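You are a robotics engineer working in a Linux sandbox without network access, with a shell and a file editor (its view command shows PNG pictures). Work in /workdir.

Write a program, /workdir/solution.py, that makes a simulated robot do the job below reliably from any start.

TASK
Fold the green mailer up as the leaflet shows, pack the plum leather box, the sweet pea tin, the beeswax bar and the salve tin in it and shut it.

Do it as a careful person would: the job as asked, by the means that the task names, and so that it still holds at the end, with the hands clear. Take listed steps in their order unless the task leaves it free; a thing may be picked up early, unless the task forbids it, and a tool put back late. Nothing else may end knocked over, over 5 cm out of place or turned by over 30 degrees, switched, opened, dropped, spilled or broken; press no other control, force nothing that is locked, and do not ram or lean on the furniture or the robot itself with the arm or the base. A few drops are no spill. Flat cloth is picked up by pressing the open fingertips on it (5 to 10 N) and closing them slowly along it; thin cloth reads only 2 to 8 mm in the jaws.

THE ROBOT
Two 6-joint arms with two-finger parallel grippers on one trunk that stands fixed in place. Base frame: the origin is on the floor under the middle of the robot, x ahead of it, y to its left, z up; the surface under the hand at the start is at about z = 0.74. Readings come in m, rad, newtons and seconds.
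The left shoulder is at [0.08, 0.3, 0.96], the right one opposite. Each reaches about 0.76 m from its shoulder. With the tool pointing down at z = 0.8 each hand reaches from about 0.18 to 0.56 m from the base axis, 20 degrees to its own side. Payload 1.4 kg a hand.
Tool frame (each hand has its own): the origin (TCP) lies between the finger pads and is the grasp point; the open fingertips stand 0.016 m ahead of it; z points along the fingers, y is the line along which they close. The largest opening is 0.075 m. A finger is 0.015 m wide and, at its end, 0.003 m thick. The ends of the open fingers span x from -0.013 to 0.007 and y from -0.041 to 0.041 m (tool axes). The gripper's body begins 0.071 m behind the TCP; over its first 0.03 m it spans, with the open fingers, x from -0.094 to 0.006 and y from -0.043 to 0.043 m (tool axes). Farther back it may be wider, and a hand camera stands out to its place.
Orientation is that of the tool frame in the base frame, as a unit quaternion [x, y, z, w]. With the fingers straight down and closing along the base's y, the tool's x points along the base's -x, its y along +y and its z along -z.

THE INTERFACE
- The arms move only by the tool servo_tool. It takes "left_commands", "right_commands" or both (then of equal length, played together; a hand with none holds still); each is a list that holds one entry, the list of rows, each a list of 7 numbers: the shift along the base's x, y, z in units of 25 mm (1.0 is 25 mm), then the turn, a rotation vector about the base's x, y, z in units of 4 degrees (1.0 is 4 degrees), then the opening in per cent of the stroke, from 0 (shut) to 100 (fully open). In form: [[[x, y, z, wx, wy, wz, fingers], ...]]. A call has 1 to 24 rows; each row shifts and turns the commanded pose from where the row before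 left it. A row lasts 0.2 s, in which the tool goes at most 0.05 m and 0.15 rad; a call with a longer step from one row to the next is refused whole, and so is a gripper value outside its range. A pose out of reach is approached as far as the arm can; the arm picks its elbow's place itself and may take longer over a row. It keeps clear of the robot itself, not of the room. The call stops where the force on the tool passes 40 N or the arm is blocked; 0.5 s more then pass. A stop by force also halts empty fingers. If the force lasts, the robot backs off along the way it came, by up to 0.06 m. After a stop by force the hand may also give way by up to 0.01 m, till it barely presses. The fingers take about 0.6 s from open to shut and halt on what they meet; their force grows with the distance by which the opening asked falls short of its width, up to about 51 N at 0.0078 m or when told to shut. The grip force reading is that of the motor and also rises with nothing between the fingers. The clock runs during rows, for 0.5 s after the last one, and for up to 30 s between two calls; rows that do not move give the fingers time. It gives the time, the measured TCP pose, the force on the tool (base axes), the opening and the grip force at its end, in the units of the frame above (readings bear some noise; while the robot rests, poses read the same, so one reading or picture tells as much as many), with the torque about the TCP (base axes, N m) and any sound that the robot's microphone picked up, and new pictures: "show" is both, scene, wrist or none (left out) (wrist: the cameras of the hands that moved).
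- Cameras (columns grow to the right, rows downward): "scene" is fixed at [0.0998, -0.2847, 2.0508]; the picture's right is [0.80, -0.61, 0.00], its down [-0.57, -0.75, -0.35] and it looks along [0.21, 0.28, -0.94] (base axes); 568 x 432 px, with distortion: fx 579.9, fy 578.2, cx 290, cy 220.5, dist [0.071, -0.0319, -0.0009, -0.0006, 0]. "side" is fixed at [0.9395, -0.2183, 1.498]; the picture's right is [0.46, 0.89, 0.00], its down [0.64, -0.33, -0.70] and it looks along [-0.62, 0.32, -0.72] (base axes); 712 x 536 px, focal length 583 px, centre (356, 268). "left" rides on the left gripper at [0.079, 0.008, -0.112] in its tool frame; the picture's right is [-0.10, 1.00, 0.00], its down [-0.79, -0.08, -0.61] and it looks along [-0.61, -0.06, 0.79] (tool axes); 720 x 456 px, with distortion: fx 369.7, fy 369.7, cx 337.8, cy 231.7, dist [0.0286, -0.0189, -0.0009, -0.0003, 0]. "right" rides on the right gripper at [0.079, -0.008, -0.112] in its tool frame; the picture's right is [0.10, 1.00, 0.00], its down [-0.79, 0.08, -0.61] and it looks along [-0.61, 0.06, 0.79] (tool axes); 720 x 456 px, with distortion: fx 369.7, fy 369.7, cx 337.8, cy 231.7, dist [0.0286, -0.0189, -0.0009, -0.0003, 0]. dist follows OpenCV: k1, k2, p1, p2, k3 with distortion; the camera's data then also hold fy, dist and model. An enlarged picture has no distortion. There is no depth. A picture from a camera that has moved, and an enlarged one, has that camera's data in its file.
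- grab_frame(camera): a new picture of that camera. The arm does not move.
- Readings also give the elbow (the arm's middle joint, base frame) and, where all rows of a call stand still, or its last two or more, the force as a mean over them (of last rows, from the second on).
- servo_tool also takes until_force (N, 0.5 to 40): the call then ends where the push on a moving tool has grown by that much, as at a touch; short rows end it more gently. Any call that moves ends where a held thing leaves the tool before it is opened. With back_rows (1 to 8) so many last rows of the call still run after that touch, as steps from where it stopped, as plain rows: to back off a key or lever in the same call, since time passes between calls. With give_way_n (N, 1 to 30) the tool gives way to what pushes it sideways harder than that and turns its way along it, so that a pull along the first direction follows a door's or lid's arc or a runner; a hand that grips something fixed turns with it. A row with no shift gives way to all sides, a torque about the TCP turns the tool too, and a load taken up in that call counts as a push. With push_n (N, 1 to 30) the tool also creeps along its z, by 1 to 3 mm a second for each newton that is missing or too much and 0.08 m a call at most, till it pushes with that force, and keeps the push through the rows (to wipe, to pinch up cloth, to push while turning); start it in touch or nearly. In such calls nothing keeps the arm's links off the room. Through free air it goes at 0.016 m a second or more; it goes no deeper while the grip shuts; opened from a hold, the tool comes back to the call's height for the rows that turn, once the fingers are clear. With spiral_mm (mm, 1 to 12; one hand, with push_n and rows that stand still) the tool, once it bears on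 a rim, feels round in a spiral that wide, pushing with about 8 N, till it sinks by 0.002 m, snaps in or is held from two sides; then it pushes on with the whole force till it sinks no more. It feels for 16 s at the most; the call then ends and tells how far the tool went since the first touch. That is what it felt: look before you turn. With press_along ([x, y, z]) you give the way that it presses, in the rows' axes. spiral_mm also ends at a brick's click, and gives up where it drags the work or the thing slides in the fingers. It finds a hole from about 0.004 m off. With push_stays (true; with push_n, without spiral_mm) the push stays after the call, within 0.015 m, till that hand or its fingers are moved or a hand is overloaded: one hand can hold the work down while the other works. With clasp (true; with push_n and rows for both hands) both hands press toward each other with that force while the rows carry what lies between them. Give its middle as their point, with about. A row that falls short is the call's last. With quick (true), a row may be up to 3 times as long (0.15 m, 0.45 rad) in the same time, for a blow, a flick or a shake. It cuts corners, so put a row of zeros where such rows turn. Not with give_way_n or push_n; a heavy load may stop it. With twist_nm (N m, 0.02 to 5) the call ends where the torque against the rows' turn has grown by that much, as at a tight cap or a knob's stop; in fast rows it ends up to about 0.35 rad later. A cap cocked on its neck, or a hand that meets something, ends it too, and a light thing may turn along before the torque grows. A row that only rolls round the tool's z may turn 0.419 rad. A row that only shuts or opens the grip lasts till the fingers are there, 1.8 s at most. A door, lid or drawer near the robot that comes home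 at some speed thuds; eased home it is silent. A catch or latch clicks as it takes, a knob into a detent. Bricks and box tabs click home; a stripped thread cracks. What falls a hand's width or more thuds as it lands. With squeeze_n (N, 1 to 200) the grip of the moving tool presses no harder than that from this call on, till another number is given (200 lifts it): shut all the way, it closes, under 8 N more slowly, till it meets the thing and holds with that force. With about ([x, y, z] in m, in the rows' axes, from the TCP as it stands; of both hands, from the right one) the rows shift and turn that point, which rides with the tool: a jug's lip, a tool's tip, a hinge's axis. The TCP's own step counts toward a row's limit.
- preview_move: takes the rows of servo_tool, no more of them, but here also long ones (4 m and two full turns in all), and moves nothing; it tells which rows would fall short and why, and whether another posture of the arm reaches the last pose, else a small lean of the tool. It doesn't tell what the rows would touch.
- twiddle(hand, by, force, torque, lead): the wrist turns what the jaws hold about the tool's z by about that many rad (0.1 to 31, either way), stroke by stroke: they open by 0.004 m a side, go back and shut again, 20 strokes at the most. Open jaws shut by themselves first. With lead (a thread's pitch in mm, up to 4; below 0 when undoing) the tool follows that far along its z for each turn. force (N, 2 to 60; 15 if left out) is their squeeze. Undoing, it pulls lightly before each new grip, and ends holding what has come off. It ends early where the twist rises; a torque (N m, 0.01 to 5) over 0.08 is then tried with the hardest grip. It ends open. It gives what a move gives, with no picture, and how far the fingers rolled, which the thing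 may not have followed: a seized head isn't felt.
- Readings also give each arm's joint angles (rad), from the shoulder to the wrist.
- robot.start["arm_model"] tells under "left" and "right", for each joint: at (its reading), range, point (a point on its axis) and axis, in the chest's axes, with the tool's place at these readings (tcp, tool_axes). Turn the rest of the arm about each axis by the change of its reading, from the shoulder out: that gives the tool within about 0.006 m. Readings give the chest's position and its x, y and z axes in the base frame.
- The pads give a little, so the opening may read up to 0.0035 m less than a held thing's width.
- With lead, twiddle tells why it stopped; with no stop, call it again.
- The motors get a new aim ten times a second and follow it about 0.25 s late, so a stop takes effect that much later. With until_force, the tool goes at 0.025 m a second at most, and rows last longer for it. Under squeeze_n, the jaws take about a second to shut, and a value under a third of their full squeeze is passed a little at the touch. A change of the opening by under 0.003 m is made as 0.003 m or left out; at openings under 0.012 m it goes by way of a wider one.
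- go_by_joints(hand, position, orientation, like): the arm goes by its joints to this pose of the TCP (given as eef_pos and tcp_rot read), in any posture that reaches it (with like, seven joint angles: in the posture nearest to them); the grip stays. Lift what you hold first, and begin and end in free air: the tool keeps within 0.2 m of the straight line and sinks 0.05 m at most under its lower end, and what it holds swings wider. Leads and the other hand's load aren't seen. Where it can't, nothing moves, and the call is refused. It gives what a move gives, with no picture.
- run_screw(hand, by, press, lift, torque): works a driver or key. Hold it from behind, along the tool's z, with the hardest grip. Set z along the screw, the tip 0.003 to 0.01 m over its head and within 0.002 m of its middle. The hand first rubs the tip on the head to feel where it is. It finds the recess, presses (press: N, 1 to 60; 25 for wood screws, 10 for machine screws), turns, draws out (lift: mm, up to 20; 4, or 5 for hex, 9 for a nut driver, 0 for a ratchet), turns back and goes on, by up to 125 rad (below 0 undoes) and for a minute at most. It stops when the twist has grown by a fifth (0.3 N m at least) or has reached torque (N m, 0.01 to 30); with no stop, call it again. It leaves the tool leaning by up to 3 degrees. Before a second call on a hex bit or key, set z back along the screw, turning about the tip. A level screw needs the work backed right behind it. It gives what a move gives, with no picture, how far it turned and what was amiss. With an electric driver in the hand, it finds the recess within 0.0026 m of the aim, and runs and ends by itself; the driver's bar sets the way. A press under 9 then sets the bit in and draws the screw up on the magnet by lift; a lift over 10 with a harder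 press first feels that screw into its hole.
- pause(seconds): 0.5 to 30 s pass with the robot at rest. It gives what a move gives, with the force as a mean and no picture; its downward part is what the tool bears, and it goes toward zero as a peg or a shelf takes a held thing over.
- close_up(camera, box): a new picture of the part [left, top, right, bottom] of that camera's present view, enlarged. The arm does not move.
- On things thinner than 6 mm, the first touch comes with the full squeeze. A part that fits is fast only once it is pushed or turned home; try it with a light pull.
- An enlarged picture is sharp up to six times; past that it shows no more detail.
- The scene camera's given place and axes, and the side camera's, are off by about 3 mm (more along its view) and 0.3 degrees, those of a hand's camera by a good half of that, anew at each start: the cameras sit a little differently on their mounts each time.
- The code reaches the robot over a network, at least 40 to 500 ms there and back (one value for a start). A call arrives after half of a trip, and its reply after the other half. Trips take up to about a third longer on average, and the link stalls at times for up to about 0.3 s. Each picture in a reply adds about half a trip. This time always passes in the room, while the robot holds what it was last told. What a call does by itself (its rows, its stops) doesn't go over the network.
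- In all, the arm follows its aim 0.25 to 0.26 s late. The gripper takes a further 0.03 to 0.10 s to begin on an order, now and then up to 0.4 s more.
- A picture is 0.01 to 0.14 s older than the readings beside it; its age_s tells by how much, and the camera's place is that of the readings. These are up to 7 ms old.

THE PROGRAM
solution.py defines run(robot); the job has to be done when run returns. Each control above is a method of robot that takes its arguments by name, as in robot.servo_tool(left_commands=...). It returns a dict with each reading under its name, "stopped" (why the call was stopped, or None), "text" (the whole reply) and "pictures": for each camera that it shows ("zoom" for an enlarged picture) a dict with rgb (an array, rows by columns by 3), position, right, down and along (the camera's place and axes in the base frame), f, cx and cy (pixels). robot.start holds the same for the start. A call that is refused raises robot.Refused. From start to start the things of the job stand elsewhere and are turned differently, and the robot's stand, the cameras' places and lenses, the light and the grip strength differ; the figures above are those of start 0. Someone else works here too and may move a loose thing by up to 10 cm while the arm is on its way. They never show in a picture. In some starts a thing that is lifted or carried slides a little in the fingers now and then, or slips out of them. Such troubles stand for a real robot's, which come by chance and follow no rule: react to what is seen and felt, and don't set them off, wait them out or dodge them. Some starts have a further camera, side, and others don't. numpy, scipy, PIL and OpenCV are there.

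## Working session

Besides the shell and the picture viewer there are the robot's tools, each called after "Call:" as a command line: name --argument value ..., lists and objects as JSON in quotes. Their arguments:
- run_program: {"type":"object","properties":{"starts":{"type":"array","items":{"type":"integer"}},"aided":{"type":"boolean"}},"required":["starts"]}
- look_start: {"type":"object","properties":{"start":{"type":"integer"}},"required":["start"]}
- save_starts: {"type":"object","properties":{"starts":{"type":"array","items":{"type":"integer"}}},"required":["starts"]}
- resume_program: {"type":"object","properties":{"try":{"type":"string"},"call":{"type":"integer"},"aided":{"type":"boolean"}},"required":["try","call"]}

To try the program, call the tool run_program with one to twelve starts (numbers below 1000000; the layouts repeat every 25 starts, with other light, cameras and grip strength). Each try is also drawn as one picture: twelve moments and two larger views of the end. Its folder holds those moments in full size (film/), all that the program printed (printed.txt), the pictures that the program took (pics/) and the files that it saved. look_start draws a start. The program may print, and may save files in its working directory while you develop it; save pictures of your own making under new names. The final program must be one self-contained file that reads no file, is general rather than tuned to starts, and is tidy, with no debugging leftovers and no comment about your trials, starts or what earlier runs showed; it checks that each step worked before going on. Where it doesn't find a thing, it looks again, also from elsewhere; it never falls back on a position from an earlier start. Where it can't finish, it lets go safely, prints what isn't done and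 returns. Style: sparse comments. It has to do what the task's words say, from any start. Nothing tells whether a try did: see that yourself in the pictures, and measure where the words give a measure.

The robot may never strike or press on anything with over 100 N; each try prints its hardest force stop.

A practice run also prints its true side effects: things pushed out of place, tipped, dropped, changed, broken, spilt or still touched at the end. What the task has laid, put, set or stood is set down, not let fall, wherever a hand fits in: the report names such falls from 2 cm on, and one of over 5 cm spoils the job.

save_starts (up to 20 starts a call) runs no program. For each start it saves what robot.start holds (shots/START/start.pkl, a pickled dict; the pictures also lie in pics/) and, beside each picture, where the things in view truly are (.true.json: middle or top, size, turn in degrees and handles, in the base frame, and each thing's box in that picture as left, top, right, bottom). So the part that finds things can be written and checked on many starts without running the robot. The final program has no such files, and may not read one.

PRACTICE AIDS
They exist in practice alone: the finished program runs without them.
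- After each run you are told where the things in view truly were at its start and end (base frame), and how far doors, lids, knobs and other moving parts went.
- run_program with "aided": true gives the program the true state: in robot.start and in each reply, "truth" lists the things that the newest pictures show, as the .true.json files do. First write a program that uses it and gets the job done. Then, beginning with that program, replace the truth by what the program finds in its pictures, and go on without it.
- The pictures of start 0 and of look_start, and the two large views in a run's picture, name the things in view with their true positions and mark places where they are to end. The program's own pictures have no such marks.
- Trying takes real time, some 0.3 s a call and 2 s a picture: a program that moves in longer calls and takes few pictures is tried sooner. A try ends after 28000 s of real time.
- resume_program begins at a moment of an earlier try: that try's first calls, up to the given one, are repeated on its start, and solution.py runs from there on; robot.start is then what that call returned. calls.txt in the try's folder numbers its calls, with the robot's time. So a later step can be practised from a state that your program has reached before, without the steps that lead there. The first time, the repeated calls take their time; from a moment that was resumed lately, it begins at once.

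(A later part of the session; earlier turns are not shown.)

```bash
cd /workdir; sed -n 301,540p src/g_work.py
```

```text
        """A grip on the front wall, from its present slant to upright."""
        M, s, now = self.belief.M, SIDE[hand], self.belief.angles['front']
        axis, angles = (PANELS['front'].point, EY), steps(max(now, min(now + 25, 62)), 87, 12)
        strokes, wish = [], []
        for y, lean in product((45, 60, 75), (8, 16, 24)):
            upright = by_tip(rot(EX, -s * rad(lean)) @ facing(-EZ, s * EY), mm(-66.5, s * y, 41))
            arc = [hinge(*axis, rad(a - 90)) @ upright for a in angles]
            first = by_tip(arc[0][:3, :3], apply(hinge(*axis, rad(now - 90)) @ upright, TIP))
            strokes.append(M @ [shifted(first, -0.05 * first[:3, 2]), first, *arc])
            wish.append(((y - 60) / 10) ** 2 + ((lean - 16) / 5) ** 2)
        stations = [Station(self.room(hand, None, without, True), 0.04) for without in ([], ['front'])]
        stations += [Station(self.space({'front': a}, ['front']), 0, -CLAMP * EZ * (a > 86)) for a in angles]
        best, worst = choose(hand, np.array(strokes), stations, wish)
        log('   grip', hand, round(worst), best)
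        if worst < TIGHT:
            entry, first, *arc = strokes[best]
            return Plan(worst, hand, Aim(entry, 0.04), [Aim(first, 0.04)] + [Aim(T, 0, -3 * EZ) for T in arc])

    def grip_front(self, plan):
        """Grip the front wall and stand it upright; this hand then holds the mailer."""
        hand, (first, shut, *arc) = plan.hand, self.begin(plan)
        self.move({hand: [Aim(shifted(first.T, -0.03 * first.T[:3, 2]))]}, 0.012)
        self.settle([hand], 0.004)
        self.move({hand: [first]}, 0.012)
        self.move({hand: [Aim(first.T, 0.018), Aim(shut.T, 0, -EZ, 3)]}, rest=2, squeeze_n=40)
        self.let_go()
        self.move({hand: arc + [Aim(arc[-1].T, 0, -CLAMP * EZ)]}, 0.008, 0.06)
        self.hold(hand, -0.045 * arc[-1].T[:3, 2])
        self.belief.set('front', rad(87), rad(3))

    def plan_bridge(self, hand):
        """The open fingers' slanted edges laid across both ears of one side, which holds the front and the back upright."""
        s, ear, now = SIDE[hand], f'{hand} back ear', self.belief.angles['back']
        angles, ears, gap = steps(now, 92, 10), [ear, f'{hand} front ear'], 0.066
        frames = [self.belief.poses({'back': a})[ear] for a in angles]
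        options, strokes = list(product((36, 40, 45, 50), (-0.01, 0, 0.012), (-10, 0, 10))), []
        for lean, along, turn in options:
            R = self.belief.M[:3, :3] @ rot(EZ, rad(turn)) @ rot(EX, -s * rad(lean)) @ facing(-EZ, -s * EY)
            bar = SLANT + along * unit((-88, 0, -73)) + EY * np.sign(R[:, 1] @ self.belief.M[:3, 0]) * (gap / 2 + 0.0025)
            path = [by_tip(R, apply(frame, mm(129.5, s * 134, 1.4)), bar) for frame in frames]
            strokes.append([shifted(path[0], 0.03 * EZ), *path])
        pushes = [-crease('back', a, now - 3) / 0.029 * frame[:3, 0] for a, frame in zip(angles, frames)]
        stations = [Station(self.room(hand), gap)] + [Station(self.room(hand, {'back': a}, ears), gap, push) for a, push in zip(angles, pushes)]
        stations[-1].push = -BRIDGE * EZ
        best, worst = choose(hand, np.array(strokes), stations, [((lean - 41) / 4) ** 2 + (along / 0.008) ** 2 + (turn / 4) ** 2 for lean, along, turn in options])
        log('   bridge', hand, round(worst), options[best])
        if worst < TIGHT:
            entry, *path = strokes[best]
            return Plan(worst, hand, Aim(entry, gap), [Aim(T, gap, push) for T, push in zip(path, pushes)])

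    def bridge(self, plan):
        hand, path = plan.hand, self.begin(plan)
        self.arms[hand].contact = SLANT
        self.move({hand: [Aim(shifted(path[0].T, 0.008 * EZ))]}, 0.012)
        self.settle([hand], 0.004)
        self.move({hand: path + [Aim(path[-1].T, push=-BRIDGE * EZ, rows=3)]}, 0.006)
        self.report()
        self.hold(hand, 0.03 * EZ)
        for wall in ('front', 'back'):
            self.belief.set(wall, rad(91), rad(2))

    def plan_flap(self, hand, force=4.5, tilt=5):
        outer, top, inner = SIDES[hand]
        way = SIDE[hand] * EY
        keys = self.edge_keys(outer, inner, 0.2483 * way, way, 1, (0, 4, 9, 16, 24, 33, 44, 56), ((10, 35, 60), (force, 2.8, 1.5)),
                              ((24, 56), (0, 12)), ([0], [tilt]), ([0], [60]), (top, inner))
        leans = [(-SIDE[hand] * a, -SIDE[hand] * b, (a / 3) ** 2 + ((b - a) / 12) ** 2) for a in range(-4, 13, 4) for b in range(-8, 33, 8)]
        return self.plan_across(hand, way, 1, keys, [(x, 0) for x in mm(-16, -8, 0, 8, 16)], leans, SIDES[hand])

    def plan_side(self, hand):
        outer, top, inner = SIDES[hand]
        way = SIDE[hand] * EY
        keys = self.edge_keys(outer, inner, 0.2483 * way, way, -1, steps(self.belief.angles[outer], 80, 12), ((35, 60), (2.2, 1.4)),
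                              ([0], [24]), ([0], [11]), ((35, 70), (52, 70)), (top, inner))
        for first, second, radius, tilt, force, drag, outside in ROLL:
            state = {outer: 90, top: first, inner: second}
            frame = panel_poses(np.eye(4), state)[inner]
            tip = apply(frame, (0.1831 + radius / 1000) * way)
            u, push = tip @ way + 0.003 * (first < 70), force * frame[:3, 2] + drag * frame[:3, :3] @ way
            keys.append(Key(state, (u, tip[2]), tilt, min(outside / 1000 - u, 0.07), (min(push @ way, 0), push[2])))
        places = [(-SIDE[hand] * x, ((x - 0.012) / 0.008) ** 2) for x in mm(4, 12, 20)]
        leans = [(-SIDE[hand] * a, -SIDE[hand] * b, ((b - a) / 12) ** 2 + ((b - 42) / 3) ** 2) for a in range(0, 33, 8) for b in (39, 42, 45)]
        return self.plan_across(hand, way, -1, keys, places, leans, [outer, top, inner, f'{hand} front ear', f'{hand} back ear'], signs=[SIDE[hand]])

    def roll_side(self, plan):
        """Pry a side up, roll its inner wall over and squeeze it home; this hand then grips the side."""
        hand, arc = plan.hand, self.meet(plan)
        out = SIDE[hand] * self.belief.M[:3, 1]
        if not arc:
            return self.leave(hand, out)
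        self.move({hand: arc[:-4]}, 0.012)
        self.report()
        self.move({hand: arc[-4:]}, 0.007)
        self.report()
        return self.seat(hand)

    def pinch(self, hand, squeeze):
        """Shut the jaws on a side wall; returns the pose into which the wall has drawn them."""
        arm, across = self.arms[hand], self.belief.M[:3, 1]
        self.move({hand: [Aim(arm.aim.T, 0)]}, rest=2, squeeze_n=squeeze)
        return shifted(arm.aim.T, across * ((arm.T - arm.aim.T)[:3, 3] @ across))

    def seat(self, hand):
        """Pinch a rolled side shut and press its tabs home with the palm; this hand then grips the side."""
        arm, clicks = self.arms[hand], self.clicks
        for squeeze, force in ((40, 24), (50, 30)):
            T = self.pinch(hand, squeeze)
            self.report()
            low = shifted(T, (TABLE_Z + 0.075 - apply(T, PALM)[2]) * EZ)
            arm.contact = PALM
            self.move({hand: [Aim(T, 0, rows=2), Aim(low, 0, -10 * EZ, 4), Aim(low, 0, -force * EZ, 5)]}, 0.004, rest=2, squeeze_n=6)
            self.report()
            if self.clicks >= clicks + 2:
                break
            self.move({hand: [Aim(low, 0, -2 * EZ), Aim(T, 0, rows=2)]})
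        self.move({hand: [Aim(low, 0, -CLAMP * EZ, 3)]}, squeeze_n=30)
        self.hold(hand, 0.075 * EZ)
        for name in SIDES[hand]:
            self.belief.set(name, rad(90), rad(1))
        return self.clicks > clicks

    def plan_astride(self, hand, height, leans, places):
        """The open jaws lowered over a folded side wall."""
        options = list(product(leans, places))
        poses = self.belief.M @ np.array([by_tip(rot(EY, -rad(lean)) @ DOWN, mm(x, SIDE[hand] * 104.5, height)) for lean, x in options])
        strokes = np.stack([pose(p=(92 - height) / 1000 * EZ) @ poses, poses, poses], 1)
        stations = [Station(self.room(hand), 0.036), Station(self.room(hand, None, SIDES[hand]), 0.036),
                    Station(self.space(None, SIDES[hand]), 0.01, -CLAMP * EZ)]
        best, worst = choose(hand, strokes, stations, [leans.index(lean) + places.index(x) for lean, x in options])
        log('   astride', hand, round(worst), options[best])
        if worst < TIGHT:
            return Plan(worst, hand, Aim(strokes[best, 0], 0.036), [Aim(poses[best], 0.036)])

    def lower_astride(self, plan):
        hand, (aim,) = plan.hand, self.begin(plan)
        self.move({hand: [Aim(shifted(aim.T, (plan.entry.T - plan.path[0].T)[:3, 3] - 0.01 * EZ), rows=2), aim]}, 0.012)

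    def grip_side(self, hand):
        """Hold the box by a side wall."""
        if self.holding != hand:
            self.lower_astride(best_plan([self.plan_astride(hand, 42, (42, 34, 50, 26), (-12, -24, 0))], 'side wall'))
            T = self.pinch(hand, 35)
            self.move({hand: [Aim(T, 0, -CLAMP * EZ, 3)]})
            self.hold(hand, 0.05 * EZ)

    def plan_hoist(self, hand, wall, angle):
        M, s, angles = self.belief.M, SIDE[hand], steps(self.belief.angles[wall], angle, 12)
        turns = np.array([hinge(PANELS[wall].point, PANELS[wall].axis, rad(a)) for a in angles])
        options = list(product((1, -1), range(-8, 49, 8)))
        grips = [by_tip(rot(EX, -s * rad(lean)) @ facing(-EZ, x * EY), mm(-100 * PANELS[wall].axis[1], s * (133 - lean / 6), 3.3 + 0.1 * abs(lean)))
                 for x, lean in options]
        strokes = np.array([M @ turns[0] @ np.concatenate([[shifted(T, 0.04 * EZ)], inv(turns[0]) @ turns @ T]) for T in grips])
        stations = [Station(self.room(hand, alone=True), STROKE)]
        stations += [Station(self.room(hand, {wall: a}, [f'{hand} {wall} ear'], True), 0.064) for a in angles]
        best, worst = choose(hand, strokes, stations, [(lean / 12) ** 2 for _, lean in options])
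        log('   hoist', hand, wall, angle, round(worst), options[best])
        if worst < TIGHT:
            entry, *path = strokes[best]
            return Plan(worst, hand, Aim(entry, STROKE), [Aim(T, STROKE, -1.3 * EZ) for T in path])

    def hoist(self, plan):
        """Start a wall's fold by taking its raised ear by both edges and turning it; returns the way it went."""
        hand, (grip, *arc) = plan.hand, self.begin(plan)
        self.move({hand: [Aim(shifted(grip.T, 0.022 * EZ))]}, 0.012)
        self.settle([hand], 0.003)
        self.move({hand: [Aim(shifted(grip.T, 0.007 * EZ))]}, 0.008)
        self.touch({hand: [Aim(grip.T, push=-EZ)]})
        self.move({hand: [Aim(grip.T, 0, -EZ)]}, rest=2, squeeze_n=SQUEEZE)
        self.hold(hand, -0.058 * grip.T[:3, 2])
        if self.arms[hand].gap < 0.05:
            return self.let_go()
        self.move({hand: [Aim(aim.T, 0, aim.push) for aim in arc]}, 0.01, 0.08)
        self.way_out = -0.058 * arc[-1].T[:3, 2]
        self.report()
        return arc

    def behind(self, hand, names, spot, frame):
        """Puts the shut fingers, however they are turned, against the panels' outer face with their tips at the spot."""
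        centres, radii, jaws = FINE[hand]
        near = (jaws != 0) & (centres[:, 2] > -0.03)
        centres, radii = centres[near] - TIP, radii[near]

        def place(R):
            X = centres @ R.transpose(0, 2, 1) @ frame[:3, :3]
            flat = (X[..., :2] + spot[:2]).reshape(-1, 2)
            over = np.min([PANELS[name].beyond(flat) for name in names], 0).reshape(X.shape[:2]) < 0.003
            sink = np.where(over, X[..., 2] + radii, 0).max(1)
            points = apply(frame, spot) - sink[:, None] * frame[:3, 2]
            return by_tip(R, points), (sink / 0.003) ** 2 + 8 * (1 + R[:, 2, 2]) ** 2 + 4 * (1 - R[:, :, 2] @ frame[:3, 2])

        return place

    def plan_push(self, hand, names, spots, states, supports=('floor',), press=0):
        frames = [self.belief.poses(state)[names[0]] for state in states]
        spots, stations, other = np.broadcast_to(spots, (len(states), 3)), [], OTHER[hand]
        for k, (state, frame, spot) in enumerate(zip(states, frames, spots)):
            fold, angle = next(iter(state.items()))
            lever = np.linalg.norm(np.cross(spot - PANELS[fold].point, PANELS[fold].axis))
            push = crease(fold, angle, states[0][fold]) / lever * frame[:3, 2] - press * (k == len(states) - 1) * EZ
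            stations.append(Station(self.room(hand, state), 0, push, self.behind(hand, names, spot, frame)))
        path, worst = steer(hand, stations)
        for again in (True, False):
            if worst > TIGHT:
                log('   steer', hand, worst)
                return None
            aims = [Aim(T, 0, station.push) for T, station in zip(path, stations)]
            plan = self.held(worst, hand, None, aims, states, supports)
            if plan:
                space = self.room(hand) if plan.hold is None else self.space().beside(other, plan.hold, SPAN, -HOLD * EZ)
                plan.entry, plan.states = Aim(self.way_off(hand, path[0], 0, space), 0), states
                return plan
            if again:
                points, pushes = np.array([T[:3, 3] for T in path]), np.array([station.push for station in stations])
                guess = [station.space.beside(hand, by_tip(facing(f[:3, 2] * 0.3 - EZ - 0.7 * SIDE[hand] * EY, -EX), p), 0)
                         for station, f, p in zip(stations, frames, points)]
                hold = self.holder(other, supports, guess, points, pushes)[0]
                for station in stations:
                    station.space = station.space.beside(other, hold, SPAN, -HOLD * EZ)
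                path, worst = steer(hand, stations)

    def push(self, plan, press=0.0):
        """Fold through the plan's states with shut fingertips."""
        hand, path = plan.hand, self.begin(plan)
        self.move({hand: path[:1]}, 0.008)
        if STEPWISE:
            for k in range(1, len(path), 2):
                self.move({hand: path[k:k + 2]}, 0.014)
                self.report()
        else:
            self.move({hand: path[1:]}, 0.014)
        last = path[-1]
        if press:
            self.move({hand: [Aim(last.T, 0, last.push + press * unit(last.push))]}, rest=1)
        self.report()
        fold = next(iter(plan.states[-1]))
        self.creased({fold: plan.states[-1][fold]})
        rests, other = self.belief.angles, self.arms[OTHER[hand]].aim
        back = [aim.T for aim, state in zip(path, plan.states) if state[fold] > rests[fold] - 25]
        off = self.way_off(hand, back[0], 0, self.space().beside(OTHER[hand], other.T, other.gap, other.push))
        self.move({hand: [Aim(T) for T in back[::-1] + [off]]}, 0.025)
```

```bash
cd /workdir; cat src/h_lid.py src/i_pack.py flow.py exp.py dry.py
```

```text
# Shutting: angles of the lid and the tuck, the tool's lean toward the robot, the front finger's place on the tuck.
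SHUT = ((12, 76, -5, 32), (28, 73, -8, 33), (44, 72, -6, 35), (52, 80, 0, 38), (54, 100, 14, 40), (56, 120, 22, 40), (69, 118, 30, 38))
PRESS = ((71, 14), (80, 8), (90, 4))
LID_END = 0.2635


class Lid(Work):
    """The strokes that fold the tuck and the wings and shut the lid."""

    def plan_tuck(self, hand, angle, lid):
        s, now = SIDE[hand], self.belief.angles
        states = [{'tuck': a, 'lid': np.interp(a, (max(40, now['tuck']), angle), (now['lid'], lid))} for a in steps(now['tuck'], angle, 13)]
        frames = np.array([self.belief.poses(state)['tuck'] for state in states])
        options, strokes = list(product(range(20, 86, 5), (1, -1), (24, 34), (45, 66))), []
        for slant, sign, along, across in options:
            z = -np.cos(rad(slant)) * EX - s * np.sin(rad(slant)) * EY
            path = frames @ by_tip(facing(z, sign * np.cross(EZ, z)), LID_END * EX + mm(along, s * across, 1.4))
            strokes.append([shifted(path[0], -0.06 * path[0][:3, 2]), *path[[0, *range(len(path))]]])
        stations = [Station(self.room(hand), 0.044), Station(self.room(hand, None, ['tuck']), 0.044)]
        stations += [Station(self.room(hand, state, ['tuck']), 0.004) for state in states]
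        best, worst = choose(hand, np.array(strokes), stations, [((slant - 50) / 20) ** 2 for slant, *_ in options])
        log('   tuck', hand, round(worst), options[best])
        if worst < TIGHT:
            entry, _, *path = strokes[best]
            plan = Plan(worst, hand, Aim(entry, 0.044), [Aim(T, 0) for T in path])
            plan.states = states
            return plan

    def fold_tuck(self, plan):
        """Pinch the tuck and turn it."""
        hand, (grip, *arc) = plan.hand, self.begin(plan)
        self.move({hand: [Aim(shifted(grip.T, -0.045 * grip.T[:3, 2]), rows=2), Aim(grip.T)]}, 0.015)
        self.move({hand: [Aim(grip.T, 0.015), Aim(grip.T, 0, rows=3)]}, rest=1, squeeze_n=40)
        self.move({hand: arc}, 0.012, 0.11, rest=1)
        self.report()
        self.creased({'tuck': plan.states[-1]['tuck'] - 5})
        back = [aim for aim, state in zip(arc, plan.states[1:]) if state['tuck'] > self.belief.angles['tuck'] - 7][::-1]
        T = back[-1].T
        self.move({hand: back + [Aim(T, 0.03, rows=4), Aim(shifted(T, -0.06 * T[:3, 2]))]}, 0.018, 0.13, squeeze_n=200)

    def plan_wing(self, hand, angle, along, out):
        wing, lid = f'{hand} wing', self.belief.angles['lid']
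        angles = steps(self.belief.angles[wing] - 1, angle, 15)
        states = [{wing: a, 'lid': lid + 8 * np.cos(rad(a)) * min((a - angles[0]) / 20, 1)} for a in angles]
        return self.plan_push(hand, (wing,), mm(134.2 + along, SIDE[hand] * (96 + out), 0), states)

    def shutting(self, slope):
        """Moments of shutting: fold angles, the point between the fingertips, the jaws' line and opening, the push.

        While the lid is high, the tool leans toward the robot by up to this slope more."""
        now, moments = self.belief.angles, []
        fallen = now['back'] - 90
        keys = [key for key in SHUT if key[0] > min(now['lid'] + fallen + 5, 50)]
        for lid, tuck, lean, along in [(now['lid'] + fallen, now['tuck'], *keys[0][2:]), *keys]:
            state, high = {'lid': lid - fallen, 'tuck': tuck}, np.interp(lid, (0, 44), (1, 0))
            frames, across = panel_poses(np.eye(4), {**now, **state}), rot(EY, -rad(lean + high * slope)) @ EX
            tip, normal = apply(frames['tuck'], (LID_END + along / 1000) * EX), frames['lid'][:3, 2]
            gap = min(max((frames['lid'][:3, 3] - tip) @ normal / (across @ normal), 0.03) + 0.04 * high, 0.073)
            moments.append((state, tip + gap / 2 * across, across, gap, (np.interp(tuck, (80, 120), (0, 1.2)), 0, -2.2)))
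        state, middle, across, gap, _ = moments[0]
        moments.insert(0, (state, middle + mm(-10, 0, 36), across, gap, (0, 0, 0)))
        for lid, lean in PRESS:
            state, across = {'lid': lid - fallen, 'tuck': 166 - 0.85 * lid}, rot(EY, -rad(lean)) @ EX
            tip = apply(panel_poses(np.eye(4), {**now, **state})['lid'], (LID_END - 0.04) * EX)
            moments.append((state, tip - 0.035 * across, across, 0.07, (0, 0, -2.5)))
        return moments

    def plan_shut(self, hand, slope):
        """One finger leads the lid down while the other bends the tuck in behind the front wall."""
        M, s, moments = self.belief.M, SIDE[hand], self.shutting(slope)
        options, strokes = list(product((0, 20, 40), (0, 10, 20, 30), (0, 10, 20), (1, -1))), []
        for y, first, last, sign in options:
            rolls = np.interp([state['lid'] for state, *_ in moments], (0, 50), (first, last))
            strokes.append([M @ by_tip(rot(across, -s * rad(roll)) @ facing(np.cross(EY, across), sign * EY), middle + mm(0, s * y, 0),
                                       TIP + (0.006 * s * sign * min(roll / 8, 1), 0, 0)) for (_, middle, across, _, _), roll in zip(moments, rolls)])
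        stations = [Station(self.room(hand, state, alone=True), gap, M[:3, :3] @ push) for state, _, _, gap, push in moments]
        wish = [(y / 20) ** 2 + (first / 15) ** 2 + (last / 8) ** 2 + (slope / 15) ** 2 for y, first, last, _ in options]
        best, worst = choose(hand, np.array(strokes), stations, wish)
        log('   shut', hand, slope, round(worst), options[best], [round(1000 * station.gap) for station in stations])
        if worst < TIGHT:
            entry, *path = (Aim(T, station.gap, station.push) for T, station in zip(strokes[best], stations))
            return Plan(worst + wish[best], hand, entry, path)

    def shut(self, plan):
        hand, path = plan.hand, self.begin(plan)
        self.move({hand: [Aim(shifted(path[0].T, 0.012 * EZ), path[0].gap)]}, 0.012)
        if STEPWISE:
            for aim in path:
                self.move({hand: [aim]}, 0.008, 0.06)
                self.grab(hand)
                self.report()
        else:
            self.move({hand: path}, 0.008, 0.06)
        T = path[-1].T
        self.move({hand: [Aim(T, push=-12 * EZ, rows=4)]}, rest=2)
        self.report()
        self.move({hand: [Aim(T, push=-2 * EZ, rows=2), Aim(shifted(T, 0.02 * EZ), rows=4), Aim(shifted(T, 0.07 * EZ))]}, 0.012)


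class Item:
    """Size in mm, the place in the box, and the turns of the jaws against the item's width with which it is put there."""

    def __init__(self, size, place, turns):
        self.half, self.place, self.turns, self.round = mm(*size) / 2, mm(*place, 0), turns, size[0] == size[1]

    def width(self, turn):
        return 2 * self.half[int(turn % 180 == 0)]


ITEMS = {
    'plum leather box': Item((70, 45, 18), (0, -63), (0, 180)),
    'beeswax bar': Item((70, 30, 17), (0, 69), (0, 180)),
    'salve tin': Item((48, 48, 18), (30, 6), range(0, 360, 15)),
    'sweet pea tin': Item((60, 42, 17), (-26, 6), (90, 270))}
LATTICE = np.array(list(product(steps(-1, 1, 0.7), (-1, 0, 1), (-1, 1))))
LEANS = np.arange(0, 56, 5)
GRASPS = np.array([by_tip(rot(EY, -a) @ DOWN, mm(0, 0, -5 + 7 * np.cos(a) + 6 * np.sin(a)), mm(0, 0, 9)) for a in rad(LEANS)])
CARRY = 12


class Packer(Lid):
    """Picking the items up and setting them down."""

    def plan_carry(self, hand, name, targets, turns, swings=(0,)):
        """The best grasp with which an item gets to one of the targets: pairs of a pose, y along the jaws, and its drawback."""
        item, space = ITEMS[name], self.room(hand, None, [name], True)
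        width = max(map(item.width, turns))

        def costs(gap, *poses):
            return sum(space.cost(hand, T.reshape(-1, 4, 4), min(gap, STROKE)).reshape(T.shape[:2]) for T in poses)

        options = list(product(turns, swings))
        picks = np.array([self.things[name][0] @ pose(rot(EZ, rad(turn + swing))) @ GRASPS for turn, swing in options])
        taking = costs(width + 0.022, picks, picks @ pose(p=-0.06 * EZ), pose(p=0.05 * EZ) @ picks) + [[(swing / 5) ** 2] for _, swing in options]
        places = np.array([T @ GRASPS for T, _ in targets])
        above = pose(p=0.095 * EZ - 0.03 * places[..., :3, 2] * (1, 1, 0)) @ places
        setting = costs(width + 0.008, places, above) + [[dislike] for _, dislike in targets]
        total = taking[:, None] + setting + (LEANS / 30) ** 2 + np.abs(solve_joints(hand, picks)[:, None] - solve_joints(hand, above)).max(-1)
        i, j, lean = np.unravel_index(total.argmin(), total.shape)
        log('   carry', hand, name, round(total.min()), options[i], LEANS[lean], round(taking[i, lean]), round(setting[j, lean]), j)
        if total.min() < TIGHT:
            turn, swing = options[i]
            plan = Plan(total.min(), hand, Aim(picks[i, lean] @ pose(p=-0.06 * EZ), min(item.width(turn) + 0.024, STROKE)), [above[j, lean], places[j, lean]])
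            plan.pick, plan.grasp = (pose(rot(EZ, rad(turn + a))) @ GRASPS[lean] for a in (swing, 0))
            plan.width = item.width(turn)
            return plan

    def plan_pack(self, hand, name):
        item, targets = ITEMS[name], []
        half = np.array([item.width(item.turns[0] + 90), item.width(item.turns[0]), 2 * item.half[2]]) / 2
        for swing, pitch, tilt in product((0, -7, 7), (0, -9, 9), (0, 5, 10) if abs(item.place[1]) > 0.03 else (0,)):
            R = rot(EX, np.sign(item.place[1]) * rad(tilt)) @ rot(EY, rad(pitch)) @ rot(EZ, rad(swing))
            targets.append((self.belief.M @ pose(R, item.place + (CARD + np.abs(R[2]) @ half) * EZ), (swing / 3) ** 2 + (pitch / 3) ** 2 + (tilt / 6) ** 2))
        return self.plan_carry(hand, name, targets, item.turns, (0,) if item.round else (0, -8, 8))

    def plan_fetch(self, hand, name):
        """A way to bring an item that lies awkwardly to a free spot beside the box."""
        item, space, targets = ITEMS[name], self.space(None, [name]), []
        for x, y in product(mm(-40, 10, 60), mm(200, 250, 300)):
            spot = apply(self.home, (x, SIDE[hand] * y, item.half[2]))
            if space.room(np.array([spot + 0.06 * EZ]), 0.1)[0] > 0.068:
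                dislike = (np.linalg.norm(spot[:2] - (0.4, 0.27 * SIDE[hand])) / 0.04) ** 2
                targets += [(pose(rot(EZ, rad(turn)), spot), dislike) for turn in (-50, 50)]
        turns = item.turns if item.round else [turn for turn in range(0, 360, 90) if item.width(turn) < 0.065]
        return targets and self.plan_carry(hand, name, targets, turns, (0,) if item.round else (0, -9, 9, -18, 18))

    def carry(self, plan, name):
        hand, arm, item, before = plan.hand, self.arms[plan.hand], ITEMS[name], self.belief.M
        self.arrange({OTHER[hand]: PARKED[OTHER[hand]], hand: plan.entry})
        self.grab(hand)
        self.true_things()
        T = self.things[name][0] @ plan.pick
        self.move({hand: [Aim(T @ pose(p=-0.028 * EZ))]}, 0.012)
        self.settle([hand], 0.003)
        self.move({hand: [Aim(T)]}, 0.008)
        self.move({hand: [Aim(T, 0)]}, rest=1, squeeze_n=CARRY)
        del self.things[name]
        self.move({hand: [Aim(shifted(T, 0.01 * EZ), rows=2), Aim(shifted(T, 0.05 * EZ))]}, 0.015, carrying=True)
        self.cargo[hand] = apply(inv(plan.grasp), LATTICE * item.half)
        self.arrange({hand: Aim(plan.path[0], 0)})
        del self.cargo[hand]
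        self.look([hand])
        above, place = (self.belief.M @ inv(before) @ T for T in plan.path)
        self.move({hand: [Aim(between(above, place, 0.1), rows=2), Aim(between(above, place, 0.72))]}, 0.012, carrying=True)
        self.settle([hand], 0.0025)
        self.move({hand: [Aim(shifted(place, 0.004 * EZ)), Aim(place, push=-1.5 * EZ, rows=2)]}, 0.006)
        self.move({hand: [Aim(place, plan.width + 0.008, rows=3), Aim(place, rows=1), Aim(between(above, place, 0.7), rows=3), Aim(above)]}, 0.018, squeeze_n=200)
        T = place @ inv(plan.grasp)
        self.things[name] = pose(rot(EZ, heading(T)), T[:3, 3]), item.half
def after(x,fold,*others):
    x.belief.loosen('place',[.002,.002,.015])
    for o in others: x.belief.loosen(o,rad(4))
    x.look(folds=[fold] if fold else [])
def pry_ear(x,wall,hands=HANDS):
    for k in range(3):
        p=best_plan([x.plan_pry(h,wall) for h in hands],'ear',0); ear=f'{p.hand} {wall} ear'
        x.pry(p); x.creased({ear:40}); after(x,ear)
        if x.belief.angles[ear]>9: break
    x.checkpoint(wall+'pry')
    return p.hand
def s_back(x):
    h=pry_ear(x,'back')
    p=best_plan((x.plan_hoist(h,'back',a) for a in (65,55,45)),'ear',25)
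    arc=x.hoist(p)
    x.move({h:[Aim(a.T,0,-EZ/2) for a in arc[::-1][:len(arc)//2+1]]},.015,.11); x.let_go()
    x.creased({'back':55}); after(x,'back',h+' back ear'); x.checkpoint('backhoist')
def plan_back(x,h):
    s=SIDE[h]; A=[*steps(x.belief.angles['back']-1,118,12),124,128,131,140,150]; S=[{'back':a} for a in A]
    return x.plan_push(h,('back',h+' wing','lid','tuck'),[mm(np.interp(a,(85,118,124,131),(200,180,160,121)),s*np.interp(a,(50,90,131),(112,102,70)),0) for a in A],S,(OTHER[h]+' outer',OTHER[h]+' inner'),16)
def s_push(x):
    x.push(best_plan((plan_back(x,h) for h in HANDS),'lid',40))
    after(x,'back','lid','left back ear','right back ear'); x.checkpoint('back')
def s_front(x):
    x.belief.set('left front ear',rad(15),.01); x.belief.set('right front ear',rad(15),.01)
    for a in (55,48,41):
        P=[p for p in (x.plan_hoist(h,'front',a) for h in HANDS) if p and p.cost<30]
        if P: break
    x.belief.set('left front ear',0,.01); x.belief.set('right front ear',0,.01)
    h=pry_ear(x,'front',[p.hand for p in P])
    p=best_plan((x.plan_hoist(h,'front',b) for b in (a,a-7,a-14)),'ear',40)
    x.hoist(p); x.belief.set('front',rad(a-4),rad(6)); after(x,'front',h+' front ear'); x.checkpoint('fronthoist')
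    x.grip_front(best_plan([x.plan_grip(OTHER[h])],'front')); x.belief.loosen('place',[.006,.006,.03]); after(x,None,h+' front ear'); x.checkpoint('grip')
def s_ears(x):
    h=OTHER[x.holding]
    for wall in ('front','back'):
        e=f'{h} {wall} ear'; S=[{e:a} for a in steps(x.belief.angles[e]-1,158,15)]
        x.push(best_plan([x.plan_push(h,(e,),mm(-104 if wall=='front' else 93,SIDE[h]*150,0),S)],e))
        after(x,e,wall); x.checkpoint(SHORT(e))
def s_flap(x):
    global STEPWISE
    h=OTHER[x.holding]
    for k,v in enumerate(((4.5,5),(6,8),(6,3))):
        STEPWISE=k>0 or x.stepwise
        x.pry(best_plan([x.plan_flap(h,*v)],'side')); x.creased({h+' outer':56}); after(x,h+' outer',h+' top',h+' inner')
        if x.belief.angles[h+' outer']>12: break
    STEPWISE=False; x.checkpoint(h+'flap')
def s_raise(x):
    h=OTHER[x.holding]
    if x.belief.angles['back']<83:
        S=[{'back':a} for a in steps(x.belief.angles['back']-3,95,8)]
        x.push(best_plan((x.plan_push(h,(h+' wing','lid'),mm(a,SIDE[h]*b,0),S) for a,b in ((200,104),(230,104),(175,104),(250,85))),'lid',25))
        after(x,'back','lid'); x.checkpoint('raise')
def s_bridge(x):
    x.bridge(best_plan([x.plan_bridge(OTHER[x.holding])],'ears')); after(x,None); x.checkpoint('bridge')
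def s_side(x):
    global STEPWISE
    h=OTHER[x.holding]
    STEPWISE=x.stepwise
    x.roll_side(best_plan([x.plan_side(h)],'side')); STEPWISE=False
    after(x,None,'front','back'); x.checkpoint(h+'side')
def s_pack(x,names=None):
    x.let_go()
    for n in names or ITEMS:
        for k in range(2):
            x.true_things()
            H=sorted(HANDS,key=lambda h:-SIDE[h]*x.things[n][0][1,3])[:1]
            p=x.plan_pack(H[0],n)
            x.carry(p or best_plan([x.plan_fetch(H[0],n)],n),n); x.look(); x.checkpoint(n.split()[0]+('' if p else 'fetch'))
            if n in x.true: t=x.true[n]; log('      item',n,(apply(inv(x.M),t['centre'])*1000).round(1),round(t['yaw']-deg(heading(x.M))),t.get('tilt'))
            if p: break
def s_tuck(x):
    h=OTHER[x.holding]
    x.fold_tuck(best_plan((x.plan_tuck(h,*v) for v in ((110,-13),(102,-15),(96,-20))),'tuck',15)); after(x,'tuck','lid'); x.checkpoint('tuck')
def s_wing(x,angle=165):
    h=OTHER[x.holding]
    x.push(best_plan((x.plan_wing(h,angle,*v) for v in ((42,37),(52,40))),'wing',25)); after(x,h+' wing','lid'); x.checkpoint(h+'wing')
def s_shut(x):
    global STEPWISE
    x.let_go(); STEPWISE=x.stepwise
    x.shut(best_plan([x.plan_shut(h,a) for a in (15,25,35) for h in HANDS],'lid',0)); STEPWISE=False
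    x.belief.set('lid',rad(80),rad(15)); x.belief.set('tuck',rad(95),rad(10)); after(x,'lid'); x.checkpoint('shut')
def s_lid(x,h='left'):
    x.grip_side(h); s_tuck(x); s_wing(x); x.grip_side(OTHER[h]); s_wing(x); s_shut(x)
@guard
def run(robot):
    x=X.restore(robot,'038_start22/ck_rightside.pkl'); h='right'
    for a in x.arms.values(): a.contact=TIP
    x.rewind('038_start22',320); x.holding=None; x.home=pose(rot(EZ,rad(1)),(.38,-.007,.74)); x.stepwise=False
    x.move({h:[Aim(shifted(x.arms[h].T,.07*EZ),.036)]},.015); x.true_things(); x.look()
    x.lower_astride(best_plan([x.plan_astride(h,21,(42,39,45),(12,4,20))],'side'))
    log('SEATED',x.seat(h)); x.let_go(); x.arrange(PARKED); x.look(); x.checkpoint('box')
    s_pack(x); x.checkpoint('packed')
    x.stepwise=True; s_lid(x,'right'); x.arrange(PARKED); x.look(); x.checkpoint('end')
"""kinematic dry run of flow.py steps"""
import sys,glob,pickle,json,time,io
from util import load,truth,Image
for _f in sorted(glob.glob('/workdir/src/[a-w]_*.py')): exec(compile(open(_f).read(),_f,'exec'))
exec(compile(open('/workdir/src/x_base.py').read().replace("open('log.txt', 'w')","sys.stdout"),'x_base','exec'))
exec(compile(open('/workdir/flow.py').read(),'flow.py','exec'))
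_d=open('/workdir/dev.py').read(); exec(_d[_d.index('def true_M'):])
VERB=[0]
def log(*a):
    if VERB[0]: print(*a)
class Fake:
    def __init__(s,st): s.start=pickle.load(open(f'/workdir/shots/{st}/start.pkl','rb'))
class Dry(X):
    def move(s,paths,step=.025,turn=.11,rest=0,**k):
        P={h:spread(s.arms[h].aim,p,step,turn) for h,p in paths.items()}
        s.t+=.2*(np.ceil(max(l for l,_ in P.values()))+rest+1)+.8
        for h,(l,at) in P.items():
            a=s.arms[h]; a.aim=at(1); a.path=s.belief.joints(h,a.aim.T); a.push=a.aim.push; a.q=a.wanted=a.path-slack(loads(h,a.path,a.push),a.way); a.sent=joint_frames(h,a.q)[0]; a.gap=a.aim.gap or (.06 if k.get('squeeze_n')==SQUEEZE else .003)
    def look(s,cameras=None,folds=()):
        s.t+=.4; return {n:np.array([50.,50.]) for n in PANELS}
    def report(s): pass
    def grab(s,c): pass
    def settle(s,*a,**k): pass
    def checkpoint(s,n): log('CK',n,round(s.t)); s.done=n
def mk(st=None,P=None,**ang):
    w=Dry(Fake(16 if st is None else st)); M=true_M(st) if P is None else pose(rot(EZ,rad(P[2])),(P[0],P[1],.74))
    w.belief.set('place',(*M[:2,3],heading(M)),.001); w.done=''
    w.home=M
    if st is not None:
        M0=w.home=true_M(st)
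        for n,t in truth(st).items():
            if n in ITEM_NAMES: w.things[n]=pose(rot(EZ,rad(t['yaw'])),t['centre']),np.array(t['size'])/2
    w.move({h:[PARKED[h]] for h in HANDS}); put(w,**ang); return w
def put(w,**ang):
    for k,v in ang.items(): w.belief.set(LONG.get(k,k),rad(v),.01)
def ck(f):
    w=Dry.restore(None,f); w.done=''; return w
def pic(w,views=((180,50),(-90,25),(-35,30)),hands=None,state=None,size=.7,text=''):
    H=hands or [(h,a.aim.T,a.aim.gap) for h,a in w.arms.items()]
    return [draw(w.belief.poses(state),H,w.M[:3,3]+.08*EZ,az=az+deg(heading(w.M)),el=el,size=size,boxes=list(w.things.values()),text=text) for az,el in views]
def attempt(w,*fs):
    try:
        for f in fs: f(w)
        return 'ok'
    except Failure as e: return f'FAIL after {w.done}: {e}'
```

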